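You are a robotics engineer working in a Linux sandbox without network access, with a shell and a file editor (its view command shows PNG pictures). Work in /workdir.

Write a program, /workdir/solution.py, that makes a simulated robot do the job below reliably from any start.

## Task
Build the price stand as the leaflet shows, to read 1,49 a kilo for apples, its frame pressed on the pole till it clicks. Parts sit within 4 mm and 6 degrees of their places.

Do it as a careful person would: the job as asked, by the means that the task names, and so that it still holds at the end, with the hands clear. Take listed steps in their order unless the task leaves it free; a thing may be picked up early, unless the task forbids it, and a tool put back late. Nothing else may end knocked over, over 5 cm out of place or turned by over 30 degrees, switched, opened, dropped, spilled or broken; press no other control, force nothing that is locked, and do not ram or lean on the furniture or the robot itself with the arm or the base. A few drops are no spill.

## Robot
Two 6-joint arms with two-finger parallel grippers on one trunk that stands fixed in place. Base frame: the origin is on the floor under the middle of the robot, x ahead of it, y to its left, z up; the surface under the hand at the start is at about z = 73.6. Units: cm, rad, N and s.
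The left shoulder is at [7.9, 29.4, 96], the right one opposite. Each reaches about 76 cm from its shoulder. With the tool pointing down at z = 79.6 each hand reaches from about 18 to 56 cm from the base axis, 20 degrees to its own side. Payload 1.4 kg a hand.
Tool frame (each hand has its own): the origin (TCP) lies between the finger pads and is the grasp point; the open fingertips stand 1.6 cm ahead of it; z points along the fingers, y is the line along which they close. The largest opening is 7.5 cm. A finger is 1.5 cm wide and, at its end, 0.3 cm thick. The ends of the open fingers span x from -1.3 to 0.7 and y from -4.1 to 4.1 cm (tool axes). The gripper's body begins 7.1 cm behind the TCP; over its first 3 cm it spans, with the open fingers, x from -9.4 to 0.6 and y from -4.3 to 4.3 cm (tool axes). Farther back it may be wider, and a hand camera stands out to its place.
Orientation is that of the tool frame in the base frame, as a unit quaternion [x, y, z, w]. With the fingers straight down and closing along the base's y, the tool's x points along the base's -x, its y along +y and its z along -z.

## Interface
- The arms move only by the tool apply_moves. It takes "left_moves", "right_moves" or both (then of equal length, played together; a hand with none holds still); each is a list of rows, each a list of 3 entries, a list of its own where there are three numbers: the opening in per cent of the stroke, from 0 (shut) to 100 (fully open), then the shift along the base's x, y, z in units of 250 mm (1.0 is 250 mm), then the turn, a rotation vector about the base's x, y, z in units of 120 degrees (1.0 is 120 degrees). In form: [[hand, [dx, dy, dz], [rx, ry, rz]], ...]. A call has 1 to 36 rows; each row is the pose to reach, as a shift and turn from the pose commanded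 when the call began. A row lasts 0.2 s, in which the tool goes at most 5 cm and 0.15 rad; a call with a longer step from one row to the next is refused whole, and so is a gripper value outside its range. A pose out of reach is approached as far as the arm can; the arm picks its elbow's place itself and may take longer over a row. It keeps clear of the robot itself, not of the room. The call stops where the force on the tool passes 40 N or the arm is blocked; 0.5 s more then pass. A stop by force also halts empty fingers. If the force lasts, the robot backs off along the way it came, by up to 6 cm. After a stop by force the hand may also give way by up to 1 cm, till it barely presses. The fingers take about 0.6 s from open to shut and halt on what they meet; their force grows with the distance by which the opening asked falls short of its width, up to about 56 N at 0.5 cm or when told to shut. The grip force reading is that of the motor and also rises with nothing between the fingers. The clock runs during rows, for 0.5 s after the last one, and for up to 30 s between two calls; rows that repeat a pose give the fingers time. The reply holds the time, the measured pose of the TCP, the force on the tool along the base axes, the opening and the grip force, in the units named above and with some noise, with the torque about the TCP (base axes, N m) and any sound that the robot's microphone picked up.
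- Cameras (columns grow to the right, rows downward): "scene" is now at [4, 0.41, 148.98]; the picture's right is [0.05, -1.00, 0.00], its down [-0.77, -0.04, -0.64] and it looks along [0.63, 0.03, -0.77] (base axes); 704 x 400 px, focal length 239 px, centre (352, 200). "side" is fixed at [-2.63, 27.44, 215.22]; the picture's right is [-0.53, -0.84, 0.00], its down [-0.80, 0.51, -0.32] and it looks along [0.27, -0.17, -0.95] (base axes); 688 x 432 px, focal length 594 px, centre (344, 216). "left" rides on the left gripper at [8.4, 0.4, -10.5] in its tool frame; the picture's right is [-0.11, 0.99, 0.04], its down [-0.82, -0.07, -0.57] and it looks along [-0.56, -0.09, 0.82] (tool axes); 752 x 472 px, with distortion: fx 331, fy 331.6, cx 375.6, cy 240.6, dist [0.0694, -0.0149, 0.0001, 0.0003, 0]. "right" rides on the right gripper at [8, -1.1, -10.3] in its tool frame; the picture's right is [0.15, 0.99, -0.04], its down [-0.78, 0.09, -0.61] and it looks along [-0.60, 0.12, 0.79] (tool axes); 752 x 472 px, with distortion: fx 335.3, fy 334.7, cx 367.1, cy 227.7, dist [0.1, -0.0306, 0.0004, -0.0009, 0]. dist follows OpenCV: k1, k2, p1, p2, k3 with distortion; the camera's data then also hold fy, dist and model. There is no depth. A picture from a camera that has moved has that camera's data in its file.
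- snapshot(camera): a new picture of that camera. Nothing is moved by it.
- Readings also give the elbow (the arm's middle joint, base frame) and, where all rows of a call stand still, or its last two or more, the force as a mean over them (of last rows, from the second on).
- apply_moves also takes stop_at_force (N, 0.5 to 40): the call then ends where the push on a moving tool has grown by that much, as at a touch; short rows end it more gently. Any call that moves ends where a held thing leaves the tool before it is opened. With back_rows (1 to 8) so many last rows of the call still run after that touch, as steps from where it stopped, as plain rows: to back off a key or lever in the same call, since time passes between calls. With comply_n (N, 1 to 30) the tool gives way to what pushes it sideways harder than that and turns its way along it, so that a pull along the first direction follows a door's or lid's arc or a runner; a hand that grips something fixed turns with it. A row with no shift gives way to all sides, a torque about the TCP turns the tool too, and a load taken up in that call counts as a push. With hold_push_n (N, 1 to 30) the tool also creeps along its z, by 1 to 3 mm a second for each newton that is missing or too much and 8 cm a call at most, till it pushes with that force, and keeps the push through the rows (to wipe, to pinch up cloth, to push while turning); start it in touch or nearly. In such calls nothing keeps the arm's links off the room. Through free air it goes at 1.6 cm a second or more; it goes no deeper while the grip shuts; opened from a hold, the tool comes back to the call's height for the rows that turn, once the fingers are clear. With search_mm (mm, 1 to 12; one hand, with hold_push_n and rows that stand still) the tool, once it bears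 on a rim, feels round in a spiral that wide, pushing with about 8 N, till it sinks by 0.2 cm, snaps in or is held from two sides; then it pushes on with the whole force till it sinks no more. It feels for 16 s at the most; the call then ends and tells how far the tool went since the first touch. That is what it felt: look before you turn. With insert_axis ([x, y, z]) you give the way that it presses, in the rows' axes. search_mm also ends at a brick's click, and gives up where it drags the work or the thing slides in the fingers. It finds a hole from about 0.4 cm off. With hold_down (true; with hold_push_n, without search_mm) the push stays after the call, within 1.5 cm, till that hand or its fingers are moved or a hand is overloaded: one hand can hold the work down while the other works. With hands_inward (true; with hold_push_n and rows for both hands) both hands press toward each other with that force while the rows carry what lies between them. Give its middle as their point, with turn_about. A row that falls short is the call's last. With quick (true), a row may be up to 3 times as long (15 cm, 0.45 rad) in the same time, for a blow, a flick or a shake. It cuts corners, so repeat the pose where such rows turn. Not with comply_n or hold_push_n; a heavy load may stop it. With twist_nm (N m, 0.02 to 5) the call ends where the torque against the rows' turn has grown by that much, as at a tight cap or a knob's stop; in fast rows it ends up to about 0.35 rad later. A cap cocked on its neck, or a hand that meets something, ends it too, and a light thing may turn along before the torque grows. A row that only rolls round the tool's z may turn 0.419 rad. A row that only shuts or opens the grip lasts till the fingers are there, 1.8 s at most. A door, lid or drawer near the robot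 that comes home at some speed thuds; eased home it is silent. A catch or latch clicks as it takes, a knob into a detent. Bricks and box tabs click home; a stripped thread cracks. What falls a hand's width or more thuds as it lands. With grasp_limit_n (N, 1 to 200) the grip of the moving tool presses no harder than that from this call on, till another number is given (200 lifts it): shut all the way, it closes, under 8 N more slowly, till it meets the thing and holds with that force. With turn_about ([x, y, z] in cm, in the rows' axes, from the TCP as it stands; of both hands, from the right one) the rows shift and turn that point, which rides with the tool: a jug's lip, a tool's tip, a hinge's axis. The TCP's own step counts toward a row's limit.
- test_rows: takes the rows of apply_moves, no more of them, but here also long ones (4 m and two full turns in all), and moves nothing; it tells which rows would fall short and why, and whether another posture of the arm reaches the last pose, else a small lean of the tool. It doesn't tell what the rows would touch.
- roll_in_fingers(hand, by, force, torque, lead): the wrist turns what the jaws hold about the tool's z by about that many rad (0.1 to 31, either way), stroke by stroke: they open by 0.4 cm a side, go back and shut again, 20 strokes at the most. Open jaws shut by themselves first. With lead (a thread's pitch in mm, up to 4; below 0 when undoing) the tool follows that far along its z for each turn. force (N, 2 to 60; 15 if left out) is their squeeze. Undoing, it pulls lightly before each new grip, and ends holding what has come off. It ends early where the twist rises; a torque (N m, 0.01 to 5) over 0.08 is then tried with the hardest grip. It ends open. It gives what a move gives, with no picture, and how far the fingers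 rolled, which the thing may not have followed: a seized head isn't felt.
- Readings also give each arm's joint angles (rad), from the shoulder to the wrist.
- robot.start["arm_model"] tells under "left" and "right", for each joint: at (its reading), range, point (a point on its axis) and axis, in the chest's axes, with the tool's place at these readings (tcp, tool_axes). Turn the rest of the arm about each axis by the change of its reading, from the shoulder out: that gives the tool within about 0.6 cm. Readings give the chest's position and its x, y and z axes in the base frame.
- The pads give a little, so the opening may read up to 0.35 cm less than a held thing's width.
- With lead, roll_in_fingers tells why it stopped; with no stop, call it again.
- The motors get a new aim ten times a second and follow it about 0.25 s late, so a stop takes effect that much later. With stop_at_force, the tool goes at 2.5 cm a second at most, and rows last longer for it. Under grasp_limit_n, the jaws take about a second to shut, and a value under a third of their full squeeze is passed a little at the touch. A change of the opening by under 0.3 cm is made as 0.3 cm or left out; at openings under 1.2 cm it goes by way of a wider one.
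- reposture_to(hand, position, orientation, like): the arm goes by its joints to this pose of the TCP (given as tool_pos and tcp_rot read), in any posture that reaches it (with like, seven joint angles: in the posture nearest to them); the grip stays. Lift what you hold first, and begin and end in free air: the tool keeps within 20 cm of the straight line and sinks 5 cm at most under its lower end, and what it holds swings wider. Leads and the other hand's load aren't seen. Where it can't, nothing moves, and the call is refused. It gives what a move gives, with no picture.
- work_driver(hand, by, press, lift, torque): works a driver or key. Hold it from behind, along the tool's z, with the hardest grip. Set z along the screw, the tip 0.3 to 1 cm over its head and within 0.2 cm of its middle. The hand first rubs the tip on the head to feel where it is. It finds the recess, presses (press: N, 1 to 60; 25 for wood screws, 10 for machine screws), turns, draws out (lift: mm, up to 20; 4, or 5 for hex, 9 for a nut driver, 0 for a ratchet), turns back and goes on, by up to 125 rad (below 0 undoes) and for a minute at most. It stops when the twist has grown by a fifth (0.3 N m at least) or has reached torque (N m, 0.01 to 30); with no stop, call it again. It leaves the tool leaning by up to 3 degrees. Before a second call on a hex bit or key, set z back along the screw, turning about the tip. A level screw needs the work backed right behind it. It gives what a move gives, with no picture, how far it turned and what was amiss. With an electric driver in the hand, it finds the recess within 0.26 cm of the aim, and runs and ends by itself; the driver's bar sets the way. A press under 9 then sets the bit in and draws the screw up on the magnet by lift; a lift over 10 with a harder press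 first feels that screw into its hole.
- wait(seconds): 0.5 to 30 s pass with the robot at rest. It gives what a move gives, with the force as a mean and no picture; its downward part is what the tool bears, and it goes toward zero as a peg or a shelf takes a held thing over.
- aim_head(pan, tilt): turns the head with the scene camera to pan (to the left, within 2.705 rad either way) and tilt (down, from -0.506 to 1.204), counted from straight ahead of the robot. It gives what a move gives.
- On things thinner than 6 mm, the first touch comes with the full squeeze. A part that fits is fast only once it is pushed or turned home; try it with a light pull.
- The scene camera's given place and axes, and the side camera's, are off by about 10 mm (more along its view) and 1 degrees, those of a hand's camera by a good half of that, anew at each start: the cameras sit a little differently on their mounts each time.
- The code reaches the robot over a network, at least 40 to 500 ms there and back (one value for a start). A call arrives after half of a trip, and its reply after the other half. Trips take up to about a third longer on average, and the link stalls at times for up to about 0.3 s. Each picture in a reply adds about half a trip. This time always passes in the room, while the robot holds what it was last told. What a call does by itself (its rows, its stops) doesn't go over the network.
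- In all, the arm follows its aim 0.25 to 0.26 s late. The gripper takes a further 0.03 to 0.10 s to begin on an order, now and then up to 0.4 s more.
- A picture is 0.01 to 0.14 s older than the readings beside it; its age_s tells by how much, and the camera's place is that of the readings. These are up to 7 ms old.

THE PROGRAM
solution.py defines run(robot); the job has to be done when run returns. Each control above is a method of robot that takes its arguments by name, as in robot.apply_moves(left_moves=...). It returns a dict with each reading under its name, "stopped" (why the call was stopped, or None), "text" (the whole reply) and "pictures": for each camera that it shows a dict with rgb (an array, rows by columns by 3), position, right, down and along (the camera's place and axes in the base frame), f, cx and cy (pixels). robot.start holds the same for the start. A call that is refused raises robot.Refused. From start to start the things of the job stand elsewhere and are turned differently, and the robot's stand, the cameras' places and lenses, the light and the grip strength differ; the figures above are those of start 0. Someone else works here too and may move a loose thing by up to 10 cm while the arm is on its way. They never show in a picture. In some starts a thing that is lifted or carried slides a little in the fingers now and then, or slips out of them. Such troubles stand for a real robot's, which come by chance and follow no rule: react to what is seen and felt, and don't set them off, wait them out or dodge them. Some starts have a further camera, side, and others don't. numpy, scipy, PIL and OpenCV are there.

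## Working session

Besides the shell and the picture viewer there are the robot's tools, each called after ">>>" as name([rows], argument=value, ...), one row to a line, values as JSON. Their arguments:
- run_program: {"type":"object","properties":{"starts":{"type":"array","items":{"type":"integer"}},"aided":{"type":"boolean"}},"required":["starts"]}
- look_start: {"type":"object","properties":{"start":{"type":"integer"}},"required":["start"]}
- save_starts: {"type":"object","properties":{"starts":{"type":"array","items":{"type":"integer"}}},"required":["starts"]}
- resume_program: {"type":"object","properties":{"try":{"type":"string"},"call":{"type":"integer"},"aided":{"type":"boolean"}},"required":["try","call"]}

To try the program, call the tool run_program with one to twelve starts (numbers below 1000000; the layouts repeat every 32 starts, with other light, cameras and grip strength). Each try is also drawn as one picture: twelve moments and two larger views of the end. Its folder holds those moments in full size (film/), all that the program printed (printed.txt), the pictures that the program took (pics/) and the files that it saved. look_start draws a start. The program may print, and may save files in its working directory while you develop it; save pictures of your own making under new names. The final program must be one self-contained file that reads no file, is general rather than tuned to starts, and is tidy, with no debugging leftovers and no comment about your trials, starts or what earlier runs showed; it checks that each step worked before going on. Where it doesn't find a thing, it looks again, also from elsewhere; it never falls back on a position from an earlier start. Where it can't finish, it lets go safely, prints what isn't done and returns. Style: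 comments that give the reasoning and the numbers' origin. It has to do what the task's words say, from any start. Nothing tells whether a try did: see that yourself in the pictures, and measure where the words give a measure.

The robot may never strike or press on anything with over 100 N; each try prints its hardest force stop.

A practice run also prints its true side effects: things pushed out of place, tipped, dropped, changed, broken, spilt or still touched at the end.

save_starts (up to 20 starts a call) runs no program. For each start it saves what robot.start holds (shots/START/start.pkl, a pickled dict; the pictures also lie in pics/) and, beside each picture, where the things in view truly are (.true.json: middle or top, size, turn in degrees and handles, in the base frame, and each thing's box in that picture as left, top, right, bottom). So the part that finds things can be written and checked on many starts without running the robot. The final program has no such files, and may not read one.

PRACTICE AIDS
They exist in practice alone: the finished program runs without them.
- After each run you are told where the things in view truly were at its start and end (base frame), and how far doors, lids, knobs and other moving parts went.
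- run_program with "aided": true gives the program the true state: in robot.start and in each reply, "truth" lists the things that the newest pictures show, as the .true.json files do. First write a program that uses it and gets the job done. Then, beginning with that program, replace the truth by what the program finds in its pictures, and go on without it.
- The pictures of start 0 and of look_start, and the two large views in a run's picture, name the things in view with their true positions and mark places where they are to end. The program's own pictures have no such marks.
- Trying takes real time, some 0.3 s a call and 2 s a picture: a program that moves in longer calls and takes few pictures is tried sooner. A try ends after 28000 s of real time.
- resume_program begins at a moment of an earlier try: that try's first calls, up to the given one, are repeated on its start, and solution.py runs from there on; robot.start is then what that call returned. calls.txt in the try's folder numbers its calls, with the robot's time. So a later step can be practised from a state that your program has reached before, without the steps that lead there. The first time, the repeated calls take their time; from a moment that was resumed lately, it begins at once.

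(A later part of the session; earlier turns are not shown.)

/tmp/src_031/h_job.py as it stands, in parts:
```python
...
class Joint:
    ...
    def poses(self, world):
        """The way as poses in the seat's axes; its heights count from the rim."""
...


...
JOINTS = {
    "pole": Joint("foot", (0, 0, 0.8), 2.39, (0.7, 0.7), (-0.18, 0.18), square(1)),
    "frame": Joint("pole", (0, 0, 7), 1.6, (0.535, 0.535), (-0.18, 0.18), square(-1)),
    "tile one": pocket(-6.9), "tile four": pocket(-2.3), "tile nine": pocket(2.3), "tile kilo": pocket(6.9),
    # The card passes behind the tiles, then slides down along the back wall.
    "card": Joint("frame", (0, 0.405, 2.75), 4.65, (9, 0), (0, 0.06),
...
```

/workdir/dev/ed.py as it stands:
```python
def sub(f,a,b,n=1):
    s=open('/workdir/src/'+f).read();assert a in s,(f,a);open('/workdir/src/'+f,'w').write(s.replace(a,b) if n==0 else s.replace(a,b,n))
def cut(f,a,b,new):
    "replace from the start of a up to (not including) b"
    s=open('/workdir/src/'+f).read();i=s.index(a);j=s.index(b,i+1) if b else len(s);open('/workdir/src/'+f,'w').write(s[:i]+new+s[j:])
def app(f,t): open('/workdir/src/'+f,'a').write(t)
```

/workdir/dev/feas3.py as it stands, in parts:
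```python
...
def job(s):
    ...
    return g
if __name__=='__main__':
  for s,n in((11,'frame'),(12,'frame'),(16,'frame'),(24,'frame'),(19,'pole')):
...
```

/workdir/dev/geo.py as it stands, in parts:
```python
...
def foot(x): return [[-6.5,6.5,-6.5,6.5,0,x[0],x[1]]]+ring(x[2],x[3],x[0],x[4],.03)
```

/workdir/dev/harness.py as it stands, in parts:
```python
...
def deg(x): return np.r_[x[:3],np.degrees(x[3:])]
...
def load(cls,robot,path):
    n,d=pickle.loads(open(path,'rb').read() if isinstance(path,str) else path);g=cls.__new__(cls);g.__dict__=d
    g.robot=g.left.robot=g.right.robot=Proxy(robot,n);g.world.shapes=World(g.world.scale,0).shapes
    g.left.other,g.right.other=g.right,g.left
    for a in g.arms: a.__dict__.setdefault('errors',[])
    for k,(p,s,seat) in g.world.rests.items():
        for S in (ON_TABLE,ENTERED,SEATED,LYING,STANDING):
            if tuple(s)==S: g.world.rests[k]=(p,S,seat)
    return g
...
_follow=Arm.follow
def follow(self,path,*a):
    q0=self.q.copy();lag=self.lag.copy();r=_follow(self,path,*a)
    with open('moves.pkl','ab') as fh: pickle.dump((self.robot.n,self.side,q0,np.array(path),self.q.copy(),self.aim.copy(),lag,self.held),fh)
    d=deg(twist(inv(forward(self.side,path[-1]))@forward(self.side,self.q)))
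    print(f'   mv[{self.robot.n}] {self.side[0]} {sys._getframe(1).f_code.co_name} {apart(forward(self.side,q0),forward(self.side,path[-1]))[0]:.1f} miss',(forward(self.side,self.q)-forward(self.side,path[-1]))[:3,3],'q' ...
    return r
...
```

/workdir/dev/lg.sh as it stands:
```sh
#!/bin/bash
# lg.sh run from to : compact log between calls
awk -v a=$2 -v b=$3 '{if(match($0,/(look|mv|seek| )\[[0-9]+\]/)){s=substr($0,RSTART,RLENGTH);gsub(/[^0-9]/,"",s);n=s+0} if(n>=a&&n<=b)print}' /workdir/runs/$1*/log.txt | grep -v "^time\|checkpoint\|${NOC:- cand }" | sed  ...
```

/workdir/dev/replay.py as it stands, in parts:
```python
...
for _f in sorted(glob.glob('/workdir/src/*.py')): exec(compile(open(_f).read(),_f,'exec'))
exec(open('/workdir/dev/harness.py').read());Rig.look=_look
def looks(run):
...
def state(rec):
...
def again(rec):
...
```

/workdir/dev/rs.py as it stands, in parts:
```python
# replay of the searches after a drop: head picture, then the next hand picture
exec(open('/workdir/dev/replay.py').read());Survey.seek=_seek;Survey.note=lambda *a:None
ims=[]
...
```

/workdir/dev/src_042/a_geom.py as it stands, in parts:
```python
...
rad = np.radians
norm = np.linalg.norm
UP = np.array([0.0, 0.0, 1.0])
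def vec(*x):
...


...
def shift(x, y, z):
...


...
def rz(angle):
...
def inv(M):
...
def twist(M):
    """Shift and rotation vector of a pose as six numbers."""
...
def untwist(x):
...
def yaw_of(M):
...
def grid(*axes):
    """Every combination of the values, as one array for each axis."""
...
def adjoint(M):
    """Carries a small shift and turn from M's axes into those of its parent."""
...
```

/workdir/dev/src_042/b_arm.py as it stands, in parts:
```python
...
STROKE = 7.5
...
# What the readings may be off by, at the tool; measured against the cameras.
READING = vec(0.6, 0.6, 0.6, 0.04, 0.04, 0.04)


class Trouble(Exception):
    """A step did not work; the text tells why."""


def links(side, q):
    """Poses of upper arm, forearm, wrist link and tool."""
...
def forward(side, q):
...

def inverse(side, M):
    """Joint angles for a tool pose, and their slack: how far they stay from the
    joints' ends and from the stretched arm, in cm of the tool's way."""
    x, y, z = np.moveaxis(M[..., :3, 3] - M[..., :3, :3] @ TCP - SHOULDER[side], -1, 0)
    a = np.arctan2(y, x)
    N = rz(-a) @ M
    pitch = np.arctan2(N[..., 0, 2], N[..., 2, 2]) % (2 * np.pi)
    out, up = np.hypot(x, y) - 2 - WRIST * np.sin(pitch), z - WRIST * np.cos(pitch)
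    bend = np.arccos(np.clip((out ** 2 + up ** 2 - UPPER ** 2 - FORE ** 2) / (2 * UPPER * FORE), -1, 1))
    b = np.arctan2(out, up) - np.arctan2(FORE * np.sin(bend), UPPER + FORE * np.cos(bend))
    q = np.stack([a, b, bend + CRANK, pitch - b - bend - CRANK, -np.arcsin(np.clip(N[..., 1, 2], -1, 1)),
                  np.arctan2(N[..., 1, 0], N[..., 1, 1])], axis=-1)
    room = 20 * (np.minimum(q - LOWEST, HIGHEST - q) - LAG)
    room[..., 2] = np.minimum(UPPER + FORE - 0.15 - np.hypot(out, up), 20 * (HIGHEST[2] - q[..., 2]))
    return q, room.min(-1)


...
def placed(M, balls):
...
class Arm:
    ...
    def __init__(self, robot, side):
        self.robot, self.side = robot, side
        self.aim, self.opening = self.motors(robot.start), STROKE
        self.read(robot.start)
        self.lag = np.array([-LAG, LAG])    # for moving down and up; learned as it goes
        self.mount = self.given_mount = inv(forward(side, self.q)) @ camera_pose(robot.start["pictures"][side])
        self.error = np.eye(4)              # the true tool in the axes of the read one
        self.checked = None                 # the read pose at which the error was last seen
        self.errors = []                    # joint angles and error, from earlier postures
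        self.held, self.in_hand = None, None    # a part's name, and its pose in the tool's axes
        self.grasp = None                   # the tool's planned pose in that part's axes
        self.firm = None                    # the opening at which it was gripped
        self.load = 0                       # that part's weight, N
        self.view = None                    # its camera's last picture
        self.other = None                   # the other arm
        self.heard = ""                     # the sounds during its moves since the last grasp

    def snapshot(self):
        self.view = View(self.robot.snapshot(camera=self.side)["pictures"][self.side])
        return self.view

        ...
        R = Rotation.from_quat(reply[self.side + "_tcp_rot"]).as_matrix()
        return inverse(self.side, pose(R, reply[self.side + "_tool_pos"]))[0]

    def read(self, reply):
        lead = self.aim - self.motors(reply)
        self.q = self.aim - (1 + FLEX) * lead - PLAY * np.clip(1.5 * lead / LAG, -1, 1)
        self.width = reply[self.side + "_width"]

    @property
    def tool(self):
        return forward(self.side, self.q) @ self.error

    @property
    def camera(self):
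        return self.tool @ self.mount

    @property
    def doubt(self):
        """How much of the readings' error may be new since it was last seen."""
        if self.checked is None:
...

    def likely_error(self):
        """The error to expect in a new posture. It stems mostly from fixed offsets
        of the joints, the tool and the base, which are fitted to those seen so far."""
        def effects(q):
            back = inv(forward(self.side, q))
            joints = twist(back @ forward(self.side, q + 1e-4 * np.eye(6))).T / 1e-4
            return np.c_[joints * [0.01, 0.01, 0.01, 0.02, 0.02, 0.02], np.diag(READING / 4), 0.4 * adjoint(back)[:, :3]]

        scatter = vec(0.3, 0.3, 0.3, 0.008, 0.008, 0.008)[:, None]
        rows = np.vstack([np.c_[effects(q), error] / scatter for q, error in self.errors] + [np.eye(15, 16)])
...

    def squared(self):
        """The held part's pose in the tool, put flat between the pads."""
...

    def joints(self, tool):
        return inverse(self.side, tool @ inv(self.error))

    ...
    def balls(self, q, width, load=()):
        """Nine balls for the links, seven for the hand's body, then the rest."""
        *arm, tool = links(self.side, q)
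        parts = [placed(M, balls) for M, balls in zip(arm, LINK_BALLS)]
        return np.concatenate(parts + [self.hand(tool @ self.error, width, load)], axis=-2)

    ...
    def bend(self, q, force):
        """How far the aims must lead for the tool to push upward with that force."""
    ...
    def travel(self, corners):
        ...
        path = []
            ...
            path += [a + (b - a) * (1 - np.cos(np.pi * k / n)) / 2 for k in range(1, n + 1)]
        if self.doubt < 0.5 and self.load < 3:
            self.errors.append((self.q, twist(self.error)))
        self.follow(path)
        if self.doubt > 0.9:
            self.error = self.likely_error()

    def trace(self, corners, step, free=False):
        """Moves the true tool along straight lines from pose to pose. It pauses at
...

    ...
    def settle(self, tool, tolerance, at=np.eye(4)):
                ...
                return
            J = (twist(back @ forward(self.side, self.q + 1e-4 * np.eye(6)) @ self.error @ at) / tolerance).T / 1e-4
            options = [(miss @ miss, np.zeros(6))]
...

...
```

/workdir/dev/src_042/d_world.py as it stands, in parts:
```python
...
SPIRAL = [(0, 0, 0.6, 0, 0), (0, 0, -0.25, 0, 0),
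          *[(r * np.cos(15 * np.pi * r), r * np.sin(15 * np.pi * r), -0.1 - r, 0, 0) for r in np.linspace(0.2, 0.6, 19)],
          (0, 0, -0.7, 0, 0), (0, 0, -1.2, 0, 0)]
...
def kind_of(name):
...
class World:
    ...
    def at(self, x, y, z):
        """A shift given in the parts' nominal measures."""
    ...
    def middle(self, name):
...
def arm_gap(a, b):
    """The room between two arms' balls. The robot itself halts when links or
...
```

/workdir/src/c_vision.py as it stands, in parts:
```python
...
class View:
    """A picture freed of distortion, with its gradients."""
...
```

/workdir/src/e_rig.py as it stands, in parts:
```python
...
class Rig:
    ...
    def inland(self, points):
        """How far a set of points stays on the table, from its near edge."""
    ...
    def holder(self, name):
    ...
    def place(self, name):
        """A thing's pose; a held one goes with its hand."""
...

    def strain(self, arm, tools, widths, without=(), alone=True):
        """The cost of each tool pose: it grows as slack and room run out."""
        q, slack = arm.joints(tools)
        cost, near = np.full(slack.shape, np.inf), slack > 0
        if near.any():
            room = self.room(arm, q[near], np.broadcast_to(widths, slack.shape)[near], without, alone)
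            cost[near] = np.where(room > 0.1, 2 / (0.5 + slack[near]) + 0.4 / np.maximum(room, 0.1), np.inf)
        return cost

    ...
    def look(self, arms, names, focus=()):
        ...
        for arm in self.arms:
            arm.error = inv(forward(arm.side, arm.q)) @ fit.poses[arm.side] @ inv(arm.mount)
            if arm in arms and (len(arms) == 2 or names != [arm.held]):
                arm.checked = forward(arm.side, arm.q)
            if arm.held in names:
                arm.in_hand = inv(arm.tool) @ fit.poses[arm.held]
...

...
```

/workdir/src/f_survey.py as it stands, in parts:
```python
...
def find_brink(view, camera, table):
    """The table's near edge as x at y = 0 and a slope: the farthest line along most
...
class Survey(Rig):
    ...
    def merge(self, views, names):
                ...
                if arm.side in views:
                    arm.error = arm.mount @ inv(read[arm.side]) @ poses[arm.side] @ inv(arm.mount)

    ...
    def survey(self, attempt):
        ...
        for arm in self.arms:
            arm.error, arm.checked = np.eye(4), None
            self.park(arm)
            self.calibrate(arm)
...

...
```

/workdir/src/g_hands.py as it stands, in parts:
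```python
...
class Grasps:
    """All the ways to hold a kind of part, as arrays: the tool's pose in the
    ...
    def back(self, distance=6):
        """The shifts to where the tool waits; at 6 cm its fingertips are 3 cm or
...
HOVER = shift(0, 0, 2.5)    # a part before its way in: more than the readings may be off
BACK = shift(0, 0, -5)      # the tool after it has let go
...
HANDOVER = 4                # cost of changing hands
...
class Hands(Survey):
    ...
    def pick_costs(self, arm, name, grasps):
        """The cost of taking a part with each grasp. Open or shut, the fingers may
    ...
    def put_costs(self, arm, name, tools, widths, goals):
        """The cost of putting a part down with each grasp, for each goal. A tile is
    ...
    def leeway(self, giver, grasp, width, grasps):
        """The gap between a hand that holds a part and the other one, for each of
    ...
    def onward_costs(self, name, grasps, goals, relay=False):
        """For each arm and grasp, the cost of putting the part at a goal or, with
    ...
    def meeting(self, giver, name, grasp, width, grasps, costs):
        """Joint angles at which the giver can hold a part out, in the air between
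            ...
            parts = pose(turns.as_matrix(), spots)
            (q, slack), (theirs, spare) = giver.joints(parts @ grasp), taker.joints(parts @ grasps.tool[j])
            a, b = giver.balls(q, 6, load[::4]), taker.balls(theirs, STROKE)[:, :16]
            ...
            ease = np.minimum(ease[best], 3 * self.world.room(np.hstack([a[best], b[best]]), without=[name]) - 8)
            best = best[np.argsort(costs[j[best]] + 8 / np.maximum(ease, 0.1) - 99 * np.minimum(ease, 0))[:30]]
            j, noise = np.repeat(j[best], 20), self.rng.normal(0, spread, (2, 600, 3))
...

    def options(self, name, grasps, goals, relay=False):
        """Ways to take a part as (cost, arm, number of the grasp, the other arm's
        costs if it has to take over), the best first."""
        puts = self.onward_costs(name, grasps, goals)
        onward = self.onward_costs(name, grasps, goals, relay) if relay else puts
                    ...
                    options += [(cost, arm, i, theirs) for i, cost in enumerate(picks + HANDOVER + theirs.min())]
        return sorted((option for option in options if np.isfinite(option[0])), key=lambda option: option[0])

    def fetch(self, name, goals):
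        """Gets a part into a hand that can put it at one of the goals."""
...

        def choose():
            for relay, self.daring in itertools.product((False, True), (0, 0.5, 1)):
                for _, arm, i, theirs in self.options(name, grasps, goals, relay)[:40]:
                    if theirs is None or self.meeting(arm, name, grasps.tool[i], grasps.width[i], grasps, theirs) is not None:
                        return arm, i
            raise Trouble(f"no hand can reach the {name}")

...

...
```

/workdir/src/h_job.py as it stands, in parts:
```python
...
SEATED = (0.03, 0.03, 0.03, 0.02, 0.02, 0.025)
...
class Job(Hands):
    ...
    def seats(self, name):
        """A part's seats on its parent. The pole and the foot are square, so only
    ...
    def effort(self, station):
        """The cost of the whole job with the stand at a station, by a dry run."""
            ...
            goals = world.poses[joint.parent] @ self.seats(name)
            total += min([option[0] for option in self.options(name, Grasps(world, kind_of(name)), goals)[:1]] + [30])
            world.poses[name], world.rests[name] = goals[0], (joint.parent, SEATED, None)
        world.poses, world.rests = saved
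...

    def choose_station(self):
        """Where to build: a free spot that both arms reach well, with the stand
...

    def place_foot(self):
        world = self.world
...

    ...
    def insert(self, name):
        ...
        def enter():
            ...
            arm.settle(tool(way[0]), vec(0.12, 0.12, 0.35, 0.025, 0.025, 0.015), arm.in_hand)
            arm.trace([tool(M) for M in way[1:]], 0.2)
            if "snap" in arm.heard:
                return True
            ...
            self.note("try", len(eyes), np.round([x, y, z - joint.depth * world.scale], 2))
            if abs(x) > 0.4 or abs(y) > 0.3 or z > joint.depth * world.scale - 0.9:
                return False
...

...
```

```bash
cd /workdir && cat > /tmp/e1.py <<'EOF'
exec(open('/workdir/dev/ed.py').read())
f='b_arm.py'
sub(f,'''READING = vec(0.6, 0.6, 0.6, 0.04, 0.04, 0.04)
''','''READING = vec(0.6, 0.6, 0.6, 0.04, 0.04, 0.04)
# Most of that stems from fixed offsets, about this large, of the six joints, the
# tool and the arm's foot. SCATTER is the rest, which changes with the posture.
OFFSETS = np.r_[0.01, 0.01, 0.01, 0.02, 0.02, 0.02, READING / 4, 0.4, 0.4, 0.4]
SCATTER = vec(0.3, 0.3, 0.3, 0.008, 0.008, 0.008)
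''')
sub(f,'def inverse(side, M):','def inverse(side, M, offsets=0):')
sub(f,'''np.arctan2(N[..., 1, 0], N[..., 1, 1])], axis=-1)''','''np.arctan2(N[..., 1, 0], N[..., 1, 1])], axis=-1) - offsets''')
cut(f,'        self.error = np.eye(4)              # the true','        self.held, self.in_hand','''        self.forget()
''')
sub(f,'''    def snapshot(self):''','''    def forget(self):
        """Takes the readings for true again."""
        self.foot, self.offsets = np.eye(4), np.zeros(6)
        self.error = self.usual = np.eye(4)     # the tool's own offset, in this posture and on the whole
        self.checked = None                     # the read pose at which the true one was last seen
        self.sightings = []                     # joint angles, and what they told of the offsets

    def snapshot(self):''')
sub(f,'''    @property
    def tool(self):
        return forward(self.side, self.q) @ self.error
''','''    def true(self, q):
        return self.foot @ forward(self.side, q + self.offsets) @ self.error

    @property
    def tool(self):
        return self.true(self.q)
''')
cut(f,'    def likely_error','    def squared','''    def seen_at(self, camera, checked):
        """Notes where pictures put the hand's camera. If that was checked against
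        other things, the fixed offsets are fitted anew to all postures so far."""
        tool, read = camera @ inv(self.mount), forward(self.side, self.q)
        if checked:
            joints = twist(inv(read) @ forward(self.side, self.q + 1e-4 * np.eye(6))).T / 1e-4
            rows = np.c_[np.c_[joints, np.eye(6), adjoint(inv(read))[:, :3]] * OFFSETS, twist(inv(read) @ tool)]
            self.sightings = [s for s in self.sightings if norm(s[0] - self.q) > 0.3] + [(self.q, rows / SCATTER[:, None])]
            rows = np.vstack([rows for _, rows in self.sightings] + [np.eye(15, 16)])
            fitted = OFFSETS * np.linalg.lstsq(rows[:, :-1], rows[:, -1], rcond=None)[0]
            self.offsets, self.usual, self.foot, self.checked = fitted[:6], untwist(fitted[6:12]), shift(*fitted[12:]), read
        self.error = inv(self.foot @ forward(self.side, self.q + self.offsets)) @ tool

''')
sub(f,'return inverse(self.side, tool @ inv(self.error))','return inverse(self.side, inv(self.foot) @ tool @ inv(self.error), self.offsets)')
sub(f,'''        *arm, tool = links(self.side, q)
''','''        *arm, tool = (self.foot @ M for M in links(self.side, q + self.offsets))
''')
cut(f,'        if self.doubt < 0.5 and self.load < 3:','    def trace','''        self.follow(path)
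        if self.doubt > 0.9:
            self.error = self.usual

''')
sub(f,'back @ forward(self.side, self.q + 1e-4 * np.eye(6)) @ self.error @ at','back @ self.true(self.q + 1e-4 * np.eye(6)) @ at')
sub(f,'''    def follow(self''','''    def skid(self):
        """Which way the held part's lower end slides for each cm that the arm is
        sent on after that has touched down, since the wrist gives most."""
        way = ((self.true(self.q + self.bend(self.q, 0.1)) - self.tool) @ self.in_hand)[:3, 3]
        return way / way[2] - UP

    def follow(self''')
f='e_rig.py'
cut(f,'            arm.error = inv(forward(arm.side, arm.q)) @ fit.poses','            if arm.held in names:','''            arm.seen_at(fit.poses[arm.side], arm in arms and (len(arms) == 2 or names != [arm.held]))
''')
sub(f,'''    def strain(self, arm, tools, widths, without=(), alone=True):
        """The cost of each tool pose: it grows as slack and room run out."""
        q, slack = arm.joints(tools)
        cost, near = np.full(slack.shape, np.inf), slack > 0
        if near.any():
            room = self.room(arm, q[near], np.broadcast_to(widths, slack.shape)[near], without, alone)
            cost[near] = np.where(room > 0.1, 2 / (0.5 + slack[near]) + 0.4 / np.maximum(room, 0.1), np.inf)
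''','''    def strain(self, arm, tools, widths, alone=True):
        """The cost of each tool pose: it grows as slack and room run out."""
        q, slack = arm.joints(tools)
        cost, near = np.full(slack.shape, np.inf), slack > -0.3 * self.daring
        if near.any():
            room = self.room(arm, q[near], np.broadcast_to(widths, slack.shape)[near], alone=alone)
            cost[near] = np.where(room > 0.1, 2 / (0.5 + slack[near]) + 0.4 / np.maximum(room, 0.1), np.inf)
''')
f='f_survey.py'
sub(f,'''arm.error = arm.mount @ inv(read[arm.side]) @ poses[arm.side] @ inv(arm.mount)''','''arm.seen_at(poses[arm.side], True)''')
sub(f,'''            arm.error, arm.checked = np.eye(4), None
''','''            arm.forget()
''')
f='h_job.py'
sub(f,'''            arm.trace([tool(M) for M in way[1:]], 0.2)
''','''            against = shift(*-0.25 * arm.skid() * (joint.way is SPIRAL))
            arm.trace([tool(way[1]), *against @ tool(np.array(way[2:-1])), tool(way[-1])], 0.2)
''')
sub(f,'world.scale - 0.9:','world.scale - 0.45:')
EOF
python3 /tmp/e1.py; grep -n "without" src/e_rig.py | head; grep -n "self.room(" src/*.py | grep -v "self.room(arm, q)\|arm.q)"; python3 - <<'EOF'
import re
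p='/workdir/dev/harness.py';s=open(p).read()
s=s.replace("    for a in g.arms: a.__dict__.setdefault('errors',[])\n","    for a in g.arms:\n        for k,v in dict(sightings=[],foot=np.eye(4),usual=np.eye(4),offsets=np.zeros(6)).items(): a.__dict__.setdefault(k,v)\n")
open(p,'w').write(s)
EOF
cat > /tmp/k1.py <<'EOF'
exec(open('/workdir/dev/replay.py').read())
L=looks('043_start330')
for n in sorted(L):
    if n<335: continue
    g=state(L[n])[0];a=g.holder('card')
    if not a or len(L[n][2])>1: continue
    w=g.world;goal=w.poses['frame']@g.seats('card')[0];T=inv(a.in_hand)
    ways=np.array([goal@HOVER@JOINTS['card'].poses(w.scale)[0]@T,goal@T,goal@T@BACK]);q,sl=a.joints(ways)
    print(n,a.side,'daring',g.daring,a.grasp[:3,3],'z',a.grasp[:3,2],'x',a.grasp[:3,0],deg(twist(a.in_hand@a.grasp)),'slack',sl,'q',q[0],g.put_costs(a,'card',np.array([T,a.grasp]),vec(a.width),goal[None]),'err',deg(twist(a.error)))
EOF
python3 /tmp/k1.py
```

```text
49:    def room(self, arm, q, width=None, without=(), alone=False):
56:            balls, without = arm.balls(q, max(arm.width, arm.opening), load), (arm.held, *without)
60:        gap = self.world.room(balls, without)
100:    def face(self, arm, points, merit, distances, without=(), busy=None):
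112:            (self.world.shape(n), M, 0) for n, M in self.world.poses.items() if n not in without]
149:    def scene(self, names, views, without=(), margin=0.3):
167:            elif name not in without:
src/e_rig.py:72:            room = self.room(arm, q[near], np.broadcast_to(widths, slack.shape)[near], alone=alone)
349 left daring 0 [ 0.   0.  11.5] z [-0.26  0.   -0.97] x [-0.97  0.    0.26] [ 0.25  0.   -0.28  0.    0.87  0.  ] slack [-14.16 -10.03 -11.42] q [-0.86  0.99  0.24  2.22 -0.11  0.2 ] [[inf inf]] err [-0.53  0.55  0.02  0.8   0.38  4.46]
352 left daring 0 [ 0.   0.  11.5] z [-0.26  0.   -0.97] x [-0.97  0.    0.26] [ 0.27 -0.01 -0.36 -0.57  0.49 -0.08] slack [-14.22 -10.15 -11.52] q [-0.85  1.01  0.24  2.22 -0.1   0.2 ] [[inf inf]] err [ 0.52  0.23  0.39  0.33 -0.3   4.61]
370 right daring 0 [-7.84  0.   11.5 ] z [ 0.97  0.   -0.26] x [0.26 0.   0.97] [-0.23  0.    0.   -0.    0.7  -0.  ] slack [-23.62 -21.83 -22.45] q [ 1.23  1.29  0.24  2.69  0.71 -0.44] [[inf inf]] err [-0.92  0.66 -0.48 -0.61  0.14  6.67]
372 right daring 0 [-7.84  0.   11.5 ] z [ 0.97  0.   -0.26] x [0.26 0.   0.97] [-0.61 -0.02  0.03  0.31 -0.79 -0.1 ] slack [-24.35 -22.52 -23.08] q [ 1.24  1.31  0.24  2.73  0.7  -0.4 ] [[inf inf]] err [-0.41  0.15 -0.64  0.16 -0.3   6.03]
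386 left daring 0 [ 7.84  0.   11.5 ] z [-0.97 -0.   -0.26] x [ 0.26  0.   -0.97] [ 0.04  0.   -0.13  0.   -0.31  0.  ] slack [-29.58 -25.85 -26.  ] q [-0.92  1.3   0.24  2.99 -0.22  3.09] [[inf inf]] err [-0.02  0.14  0.52  0.26  0.3   5.31]
394 left daring 0.5 [ 7.84  0.   11.5 ] z [-0.97 -0.   -0.26] x [ 0.26  0.   -0.97] [ 0.06 -0.02 -0.39 -0.26  0.26 -0.15] slack [-29.52 -25.77 -25.92] q [-0.92  1.31  0.24  2.99 -0.23  3.1 ] [[inf inf]] err [-0.29 -0.07  0.24 -0.23  0.23  4.34]
```

```bash
cd /workdir && cat > /tmp/k1.py <<'EOF'
exec(open('/workdir/dev/replay.py').read())
L=looks('043_start330')
for n in (352,372,394):
    g=again(L[n]);a=g.holder('card');b=a.other;w=g.world;goals=w.poses['frame']@g.seats('card');G=Grasps(w,'card')
    puts=g.onward_costs('card',G,goals);gap=g.leeway(a,inv(a.in_hand),a.width,G);pk=g.pick_costs(b,'card',G)
    print(n,a.side,'mid',w.middle('card'),{k.side:np.isfinite(v).sum()//7 for k,v in puts.items()},'picks',np.isfinite(pk).sum())
    tools=g.place('card')@G.tool
    for i in np.flatnonzero(np.isfinite(puts[b])&(G.lean[:,2,2]==1)):
        ways=np.array([tools[i],tools[i]@G.back(3)[i],tools[i]@G.back()[i]]);q,sl=b.joints(ways)
        print('  ',G.tool[i][:3,3],'z',G.tool[i][:3,2],'x',G.tool[i][:3,0],'put %.1f gap %.1f pick %.1f'%(puts[b][i],gap[i],pk[i]),sl,g.room(b,q,G.opening[i]))
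EOF
python3 /tmp/k1.py; dev/lg.sh 043_start330 350 361 170
```

```text
352 left mid [ 41.73   5.68 111.01] {'left': np.int64(14), 'right': np.int64(7)} picks 6
   [-7.84  0.   11.5 ] z [-0.5   0.   -0.87] x [-0.87  0.    0.5 ] put 1.4 gap -8.5 pick inf [-29.24 -29.26 -29.27] [-8.33 -9.37 -9.82]
   [-4.18  0.   11.5 ] z [-0.5   0.   -0.87] x [-0.87  0.    0.5 ] put 1.4 gap -10.0 pick inf [-28.98 -29.02 -29.04] [-7.78 -8.23 -9.08]
   [ 0.   0.  11.5] z [-0.5   0.   -0.87] x [-0.87  0.    0.5 ] put 3.6 gap -9.2 pick inf [-28.7  -28.75 -28.79] [-6.8  -7.47 -7.96]
   [ 0.   0.  11.5] z [-0.87 -0.   -0.5 ] x [ 0.5   0.   -0.87] put 1.5 gap -10.9 pick inf [-30.48 -30.39 -30.31] [-6.12 -6.11 -6.07]
   [ 0.   0.  11.5] z [-0.71 -0.   -0.71] x [ 0.71  0.   -0.71] put 1.6 gap -10.5 pick inf [-30.19 -30.13 -30.07] [-7.99 -8.11 -8.61]
   [ 4.18  0.   11.5 ] z [-0.71  0.   -0.71] x [-0.71  0.    0.71] put 2.2 gap -7.8 pick inf [-28.94 -30.26 -32.93] [-5.39 -5.76 -5.95]
   [ 4.18  0.   11.5 ] z [-0.87  0.   -0.5 ] x [-0.5   0.    0.87] put 1.6 gap -7.5 pick inf [-29.4  -31.28 -34.15] [-3.33 -3.75 -4.1 ]
372 right mid [ 41.33  -2.23 108.45] {'left': np.int64(14), 'right': np.int64(8)} picks 17
   [-7.84  0.   11.5 ] z [1. 0. 0.] x [ 0.  0. -1.] put 2.8 gap -9.5 pick inf [-30.1  -30.04 -29.99] [-3.44 -3.42 -3.34]
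   [-7.84  0.   11.5 ] z [ 0.97  0.   -0.26] x [-0.26  0.   -0.97] put 1.2 gap -7.1 pick inf [-27.13 -27.26 -27.37] [-5.51 -5.45 -5.19]
   [-7.84  0.   11.5 ] z [ 0.87  0.   -0.5 ] x [-0.5   0.   -0.87] put 1.1 gap -8.8 pick inf [-23.61 -24.01 -24.36] [-5.09 -4.58 -3.85]
   [-7.84  0.   11.5 ] z [ 0.71  0.   -0.71] x [-0.71  0.   -0.71] put 1.0 gap -8.2 pick inf [-19.24 -20.01 -20.7 ] [-2.43 -1.52 -0.44]
   [-7.84  0.   11.5 ] z [ 0.5   0.   -0.87] x [-0.87  0.   -0.5 ] put 1.0 gap -6.1 pick inf [-18.63 -17.42 -16.26] [-3.54 -1.88 -1.93]
   [-4.18  0.   11.5 ] z [1. 0. 0.] x [ 0.  0. -1.] put 1.8 gap -7.6 pick inf [-30.16 -30.11 -30.06] [-3.71 -3.5  -3.43]
   [-4.18  0.   11.5 ] z [ 0.97  0.   -0.26] x [-0.26  0.   -0.97] put 1.1 gap -7.9 pick inf [-27.22 -27.36 -27.48] [-5.47 -5.62 -5.52]
   [-4.18  0.   11.5 ] z [ 0.87  0.   -0.5 ] x [-0.5   0.   -0.87] put 1.0 gap -7.3 pick inf [-23.7  -24.13 -24.5 ] [-4.79 -4.48 -3.87]
   [-4.18  0.   11.5 ] z [ 0.71  0.   -0.71] x [-0.71  0.   -0.71] put 1.0 gap -8.6 pick inf [-19.3  -20.14 -20.89] [-1.67 -0.92  0.06]
   [-4.18  0.   11.5 ] z [ 0.5   0.   -0.87] x [-0.87  0.   -0.5 ] put 1.0 gap -5.5 pick inf [-19.33 -18.01 -16.74] [-3.48 -2.13 -2.64]
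   [ 0.   0.  11.5] z [ 0.87  0.   -0.5 ] x [-0.5   0.   -0.87] put 1.4 gap -4.2 pick inf [-23.79 -24.26 -24.67] [-4.07 -4.05 -3.65]
   [ 0.   0.  11.5] z [ 0.71  0.   -0.71] x [-0.71  0.   -0.71] put 1.0 gap -5.5 pick inf [-19.36 -20.28 -21.1 ] [-0.78 -0.33  0.48]
   [ 0.   0.  11.5] z [ 0.5   0.   -0.87] x [-0.87  0.   -0.5 ] put 1.0 gap -3.3 pick inf [-20.29 -18.82 -17.41] [-2.69 -2.44 -3.  ]
   [ 4.18  0.   11.5 ] z [ 0.5   0.   -0.87] x [-0.87  0.   -0.5 ] put 1.2 gap 0.3 pick inf [-21.46 -19.81 -18.22] [ 0.32 -1.45 -2.54]
394 left mid [ 41.16 -11.46 116.12] {'left': np.int64(15), 'right': np.int64(6)} picks 1
   [-7.84  0.   11.5 ] z [-0.5   0.   -0.87] x [-0.87  0.    0.5 ] put 1.3 gap 1.3 pick inf [5.45 4.52 1.42] [ 0.74  0.42 -0.54]
   [-4.18  0.   11.5 ] z [-0.5   0.   -0.87] x [-0.87  0.    0.5 ] put 2.0 gap -2.2 pick inf [ 5.73  2.69 -0.82] [-2.95 -2.99 -4.18]
   [ 0.   0.  11.5] z [-0.71  0.   -0.71] x [-0.71  0.    0.71] put 1.8 gap -6.7 pick inf [ 1.33 -3.5  -8.83] [ -9.55  -9.45 -12.28]
   [ 0.   0.  11.5] z [-0.97 -0.   -0.26] x [ 0.26  0.   -0.97] put 4.2 gap -6.9 pick inf [-28.69 -30.79 -32.65] [-10.43 -11.38 -11.42]
   [ 0.   0.  11.5] z [-0.87 -0.   -0.5 ] x [ 0.5   0.   -0.87] put 1.5 gap -5.0 pick inf [ -5.7  -14.42 -23.08] [ -9.36  -8.74 -11.21]
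   [ 0.   0.  11.5] z [-0.71 -0.   -0.71] x [ 0.71  0.   -0.71] put 3.6 gap -5.9 pick inf [ 2.07 -2.87 -8.99] [-5.93 -8.46 -8.33]
 mv[351] l travel 37.7 miss [0.2 0.0 -0.1] F [2.8, 0.1, -0.6]
 look[352] l S[0.9] card:0.9 dl[-0. 0. -0. -0. -0. -0.] d_card[-0.0 -0.0 0.0 -0.1 0.1 0.0]
 mv[354] r travel 56.2 miss [-0.1 0.0 0.0] F [-0.4, -0.6, 0.7]
 look[356] r+l S[0.7] card:0.74/0.9 dr[-0.2 -0. -0.0 0.1 0.3 0.1] dl[-0.0 -0.0 -0.2 0.1 1.1 0.0] d_card[-0.3 -0.0 0.2 -0.1 2.0 -0.1]
 mv[357] r trace 3.5 miss [-0.2 0.0 -0.1] F [-1.9, -2.2, -0.2]
 look[359] r+l S[0.7] card:0.72/0.9 dr[0.1 -0.0 0.0 -0.1 0.2 -0.5] dl[0.0 -0.0 0.0 -0.1 -0.0 -0.0] d_card[0.1 0.0 -0.1 0.2 -1.6 0.2]
 mv[360] r settle 0.7 miss [-0.0 0.0 0.3] F [-0.1, 2.0, -1.5]
 mv[361] r settle 0.3 miss [-0.0 0.0 0.0] F [-0.3, -0.3, -1.5]
```

```bash
cd /workdir && cat > /tmp/e1.py <<'EOF'
exec(open('/workdir/dev/ed.py').read())
f='g_hands.py'
cut(f,'            (q, slack), (theirs, spare) = giver.joints','            best = best[np.argsort(costs','''            takes = parts @ grasps.tool[j]
            (q, theirs, waiting), slacks = zip(giver.joints(parts @ grasp), taker.joints(takes), taker.joints(takes @ grasps.back()[j]))
            a, b = giver.balls(q, 6, load[::4]), taker.balls(theirs, STROKE)[:, :16]
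            ease = np.min([np.min(slacks, axis=0) - 2, 3 * gap[j], 3 * arm_gap(a[:, :16], b) - 1], axis=0)
            best = np.argsort(-ease)[:200]
            rooms = [self.room(arm, angles[best], STROKE, [name], True) for arm, angles in ((giver, q), (taker, theirs), (taker, waiting))]
            rooms += [self.world.room(a[best], [name]) - 1, arm_gap(a[best], taker.balls(waiting[best], STROKE)[:, :16]) + 1]
            ease = np.minimum(ease[best], 3 * np.min(rooms, axis=0) - 4.5)
''')
cut(f,'    def options(self','        puts = self.onward','''    def plan(self, name, grasps, goals, relay=False, tries=40):
        """The best way to take a part as (cost, arm, number of the grasp), or None."""
''')
cut(f,'        return sorted((option for','    def fetch','''        for cost, arm, i, theirs in sorted(options, key=lambda option: option[0])[:tries]:
            if np.isfinite(cost) and (theirs is None or self.meeting(arm, name, grasps.tool[i], grasps.width[i], grasps, theirs) is not None):
                return cost, arm, i
        return None

''')
cut(f,'                for _, arm, i, theirs in self.options','            raise Trouble(f"no hand can reach','''                plan = self.plan(name, grasps, goals, relay)
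                if plan:
                    return plan[1:]
''')
f='h_job.py'
sub(f,'''            total += min([option[0] for option in self.options(name, Grasps(world, kind_of(name)), goals)[:1]] + [30])
''','''            total += (self.plan(name, Grasps(world, kind_of(name)), goals, tries=6) or [30])[0]
''')
cut(f,'    def choose_station','    def place_foot','''    def rough_effort(self, stations):
        """The same for many stations at once, by the arms' reach alone."""
        world, total, places = self.world, 0, {"table": stations[:, None]}
        for name, joint in JOINTS.items():
            places[name], grasps, costs = places[joint.parent] @ world.at(*joint.seat), Grasps(world, kind_of(name)), []
            for arm in self.arms:
                picks = self.pick_costs(arm, name, grasps)
                i = self.rng.permutation(np.flatnonzero(picks <= picks.min() + 5))[:50]
                slack = np.min([arm.joints(places[name] @ M @ grasps.tool[i])[1]
                                for M in (np.eye(4), HOVER @ joint.poses(world.scale)[0])], axis=0)
                costs.append(np.min(picks[i] + np.where(slack > 0, 2 / (0.5 + abs(slack)), 1.5 * HANDOVER), axis=1))
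            total += np.min(costs, axis=0).clip(0, 30) * (name not in ("foot", "pole"))     # these fit four ways round
        return total

    def choose_station(self):
        """Where to build: a free spot, wholly on the table, that the parts get to
        with little strain and few changes of hands. Near the middle, the idle hand
        can look on best."""
        world, others = self.world, [n for n in self.world.poses if n != "foot"]
        x, y, yaw = grid(range(28, 51, 2), range(-36, 37, 2), rad(range(-145, 0, 20)))
        stations = shift(x, y, world.table) @ rz(yaw)
        foot, frame = placed(stations, world.balls("foot")), placed(stations, world.balls("frame", shift(0, 0, 5))[::3])
        room = world.room(np.hstack([foot, frame]), only=others)
        free, cost = (room > 1.5) & (self.inland(foot) > 0.5), np.full(len(x), np.inf)
        extra = 0.06 * np.hypot(x - 33, y) + 0.5 * abs(yaw + rad(45)) + 5 / np.maximum(room, 1)
        cost[free] = extra[free] + self.rough_effort(stations[free])
        chosen = [(M, 0) for M in world.poses["foot"] @ rz(np.arange(4) * np.pi / 2) if -2.2 < yaw_of(M) < 0 and not self.holder("foot")]
        while len(chosen) < 7 and np.isfinite(cost.min()):
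            i = np.argmin(cost)
            chosen.append((stations[i], extra[i]))
            cost[np.hypot(x - x[i], y - y[i]) + 10 * abs(yaw - yaw[i]) < 6] = np.inf
        self.station = min(chosen, key=lambda option: self.effort(option[0]) + option[1])[0]

''')
EOF
python3 /tmp/e1.py; cat > dev/feas4.py <<'EOF'
# best option for each part in each layout
exec(open('dev/feas3.py').read().split("if __name__")[0])
BR={s%32:find_brink(View(p),c,t) for s,p,c,t in pickle.load(open('/workdir/dev/heads.pkl','rb'))}
for s in map(int,sys.argv[1:]):
    try: g=job(s)
    except Exception as e: print(s,'skip',repr(e));continue
    g.brink=BR[s%32];w=g.world;t=time.time();g.choose_station();w.poses["foot"]=g.station;out=f"{s:2d} {g.station[:2,3]} {np.degrees(yaw_of(g.station)):.0f} {time.time()-t:.0f}s"
    for name,joint in list(JOINTS.items())[1:]:
        goals=w.poses[joint.parent]@g.seats(name);G=Grasps(w,kind_of(name))
        if name in w.poses:
            for g.daring in (0,.5,1):
                o=g.plan(name,G,goals)
                if o: break
            H=o and np.isinf(g.put_costs(o[1],name,G.tool,G.width,goals).min(0)[o[2]])
            out+=f' {name[-4:]}:'+(f'{o[0]:.0f}{o[1].side[0]}{"H" if H else ""}{"!" if g.daring else ""}' if o else 'NONE')
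        w.poses[name],w.rests[name]=goals[0],(joint.parent,SEATED,None)
    print(out,flush=True)
EOF
cp /tmp/heads.pkl dev/; export OMP_NUM_THREADS=1; python3 dev/feas4.py 6 10 15 0 12 & python3 dev/feas4.py 27 19 16 11 24; wait
```

```text
27 [34. -2.] -45 9s pole:2l rame:7lH  one:2r four:2r nine:2r kilo:3r card:3l
 6 [ 50. -36.] -145 9s pole:NONE rame:8lH  one:3r four:2r nine:2r kilo:2r card:9lH
19 [32. -8.] -45 9s pole:7l rame:8lH  one:2r four:2r nine:2r kilo:2r card:2l
10 [32.  2.] -5 11s pole:2l rame:8lH  one:2r four:2r nine:6r kilo:3l card:7lH
16 [28. -2.] -85 9s pole:2l rame:13lH  one:2r four:2r nine:2r kilo:2r card:4l
15 [35.7  9.7] -6 11s pole:2l rame:8lH  one:2r four:3r nine:5l kilo:3r card:6lH
11 [30.  2.] -45 9s pole:2l rame:12lH  one:2r four:2r nine:2r kilo:2r card:2l
 0 [28.  6.] -25 11s pole:2l rame:8lH  one:2r four:2r nine:2r kilo:2r card:2l
24 [34.  6.] -145 9s pole:2l rame:12lH  one:3r four:2r nine:2r kilo:2r card:3l
12 [34.  2.] -5 10s pole:2l rame:13lH  one:2r four:5r nine:2r kilo:5r card:5l
```

```bash
cd /workdir && cat > /tmp/e1.py <<'EOF'
exec(open('/workdir/dev/ed.py').read())
f='h_job.py'
cut(f,'        world, total, places = self.world, 0','    def choose_station','''        world, total, seats = self.world, 0, {"table": stations[:, None, None]}

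        def least(arm, costs):
            """Over some of the cheaper grasps, and the four ways round of a square part."""
            i = self.rng.permutation(np.flatnonzero(costs <= costs.min() + 5))[:48 // len(turns)]
            slack = np.min([arm.joints(seats[name] @ turns @ M @ grasps.tool[i])[1] for M in ways], axis=0)
            return np.min(costs[i] + np.where(slack > 0, 2 / (0.5 + abs(slack)), np.inf), axis=(1, 2))

        for name, joint in JOINTS.items():
            seats[name], grasps = seats[joint.parent] @ world.at(*joint.seat), Grasps(world, kind_of(name))
            turns = rz(np.arange(4 if name in ("foot", "pole") else 1)[:, None] * np.pi / 2)
            ways, costs = (np.eye(4), HOVER @ joint.poses(world.scale)[0]), []
            for arm in self.arms:
                picks = self.pick_costs(arm, name, grasps)
                costs += [least(arm, picks), picks.min() + HANDOVER + least(arm.other, 3 * grasps.cost)]
            total += np.min(costs, axis=0).clip(0, 30)
        return total

''')
sub(f,'''        free, cost = (room > 1.5) & (self.inland(foot) > 0.5), np.full(len(x), np.inf)
        extra = 0.06 * np.hypot(x - 33, y) + 0.5 * abs(yaw + rad(45)) + 5 / np.maximum(room, 1)
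''','''        jut = np.maximum(0.5 - self.inland(foot), 0)
        free, cost = (room > 1.5) & (jut < 2.5), np.full(len(x), np.inf)
        extra = 0.08 * np.hypot(x - 33, y) + abs(yaw + rad(45)) + 5 / np.maximum(room, 1) + 3 * jut
''')
sub(f,'''        """Where to build: a free spot, wholly on the table, that the parts get to
        with little strain and few changes of hands. Near the middle, the idle hand
        can look on best."""''','''        """Where to build: a free spot, well on the table, that the parts get to
        with little strain and few changes of hands. Near the middle, the idle hand
        can look on best."""''')
sub(f,'chosen = [(M, 0) for M in','chosen = [(M, 1.5) for M in')
EOF
python3 /tmp/e1.py; export OMP_NUM_THREADS=1; python3 dev/feas4.py $(seq 0 2 31) > /tmp/a.txt & python3 dev/feas4.py $(seq 1 2 31) > /tmp/b.txt; wait; sort -n /tmp/a.txt /tmp/b.txt
```

```text
 0 [30.  2.] -45 11s pole:2l rame:8lH  one:2r four:2r nine:2r kilo:2r card:3l
 1 [32. -6.] -45 10s pole:2l rame:8lH  one:2r four:2r nine:2r kilo:2r card:3l
 2 [32. -2.] -45 10s pole:2l rame:8lH  one:2r four:3r nine:2r kilo:2r card:2l
 3 [32.  2.] -45 10s pole:2l rame:8lH  one:2r four:3r nine:2r kilo:2r card:4l
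 4 [32. -2.] -45 10s pole:2l rame:8lH  one:2r four:2r nine:2r kilo:2r card:5l
 5 [30. -2.] -45 10s pole:2l rame:8lH  one:2r four:2r nine:2r kilo:2r card:3l
 6 [34. 30.] -65 9s pole:2l rame:8rH  one:5l four:8l nine:2l kilo:3l card:6l
 7 [ 30. -22.] -25 12s pole:3l rame:8lH  one:2r four:3r nine:2r kilo:3r card:7lH
 8 [28.  2.] -65 12s pole:2l rame:7lH  one:2r four:2r nine:2r kilo:2r card:4l
 9 [30. -4.] -45 11s pole:2l rame:8lH  one:2r four:2r nine:2r kilo:2r card:2l
10 [32.  0.] -65 12s pole:2l rame:8lH  one:2r four:2r nine:2r kilo:2r card:NONE
11 [30.  0.] -45 10s pole:2l rame:12lH  one:2r four:2r nine:2r kilo:2r card:2l
12 [34.  0.] -5 11s pole:2l rame:13lH  one:2r four:5r nine:2r kilo:5r card:5l
13 [32.  0.] -25 12s pole:2l rame:8lH  one:2r four:2r nine:2r kilo:2r card:3l
14 [28.  6.] -65 10s pole:2l rame:9lH  one:3r four:2r nine:2r kilo:2r card:2l
15 [30. -4.] -45 13s pole:2l rame:7lH  one:2r four:2r nine:2r kilo:2r card:9rH
16 [30. -2.] -45 10s pole:2l rame:13lH  one:2r four:2r nine:2r kilo:2r card:4l
17 [32.  6.] -5 12s pole:2l rame:8lH  one:2r four:2r nine:2l kilo:4l card:12lH
18 [30. -2.] -45 10s pole:2l rame:8lH  one:2r four:2r nine:2r kilo:3r card:2l
19 [30. -8.] -85 9s pole:7l rame:8lH  one:2r four:2r nine:2r kilo:2r card:2l
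20 [ 28. -10.] -5 12s pole:2l rame:7lH  one:2r four:2r nine:2r kilo:3r card:7lH
21 [30.  0.] -85 10s pole:3l rame:8lH  one:2r four:2r nine:2r kilo:2r card:8r
22 [30.  2.] -65 11s pole:2l rame:8lH  one:2r four:2r nine:2r kilo:2r card:3l
23 [34.  0.] -45 11s pole:2l rame:8lH  one:2r four:3r nine:3l kilo:7l card:2l
24 [34.  4.] -65 10s pole:2l rame:12lH  one:2r four:2r nine:2r kilo:2r card:4l
25 [28. 14.] -5 12s pole:2l rame:8lH  one:4r four:2r nine:2r kilo:3l card:7l
26 [30.  2.] -45 11s pole:2l rame:8lH  one:2r four:2r nine:2r kilo:2r card:6l
27 [34.  0.] -45 10s pole:2l rame:8lH  one:2r four:2r nine:2r kilo:3r card:3l
28 [30.  4.] -25 12s pole:2l rame:7lH  one:2r four:2r nine:2r kilo:2r card:3l
29 [32. -6.] -45 10s pole:2l rame:8lH  one:2r four:2r nine:2r kilo:2r card:2l
30 [40. 14.] -5 10s pole:2l rame:11lH  one:3r four:3r nine:2l kilo:3l card:8l
31 [ 36. -10.] -45 10s pole:2l rame:8lH  one:2r four:2r nine:2r kilo:3r card:3l
```

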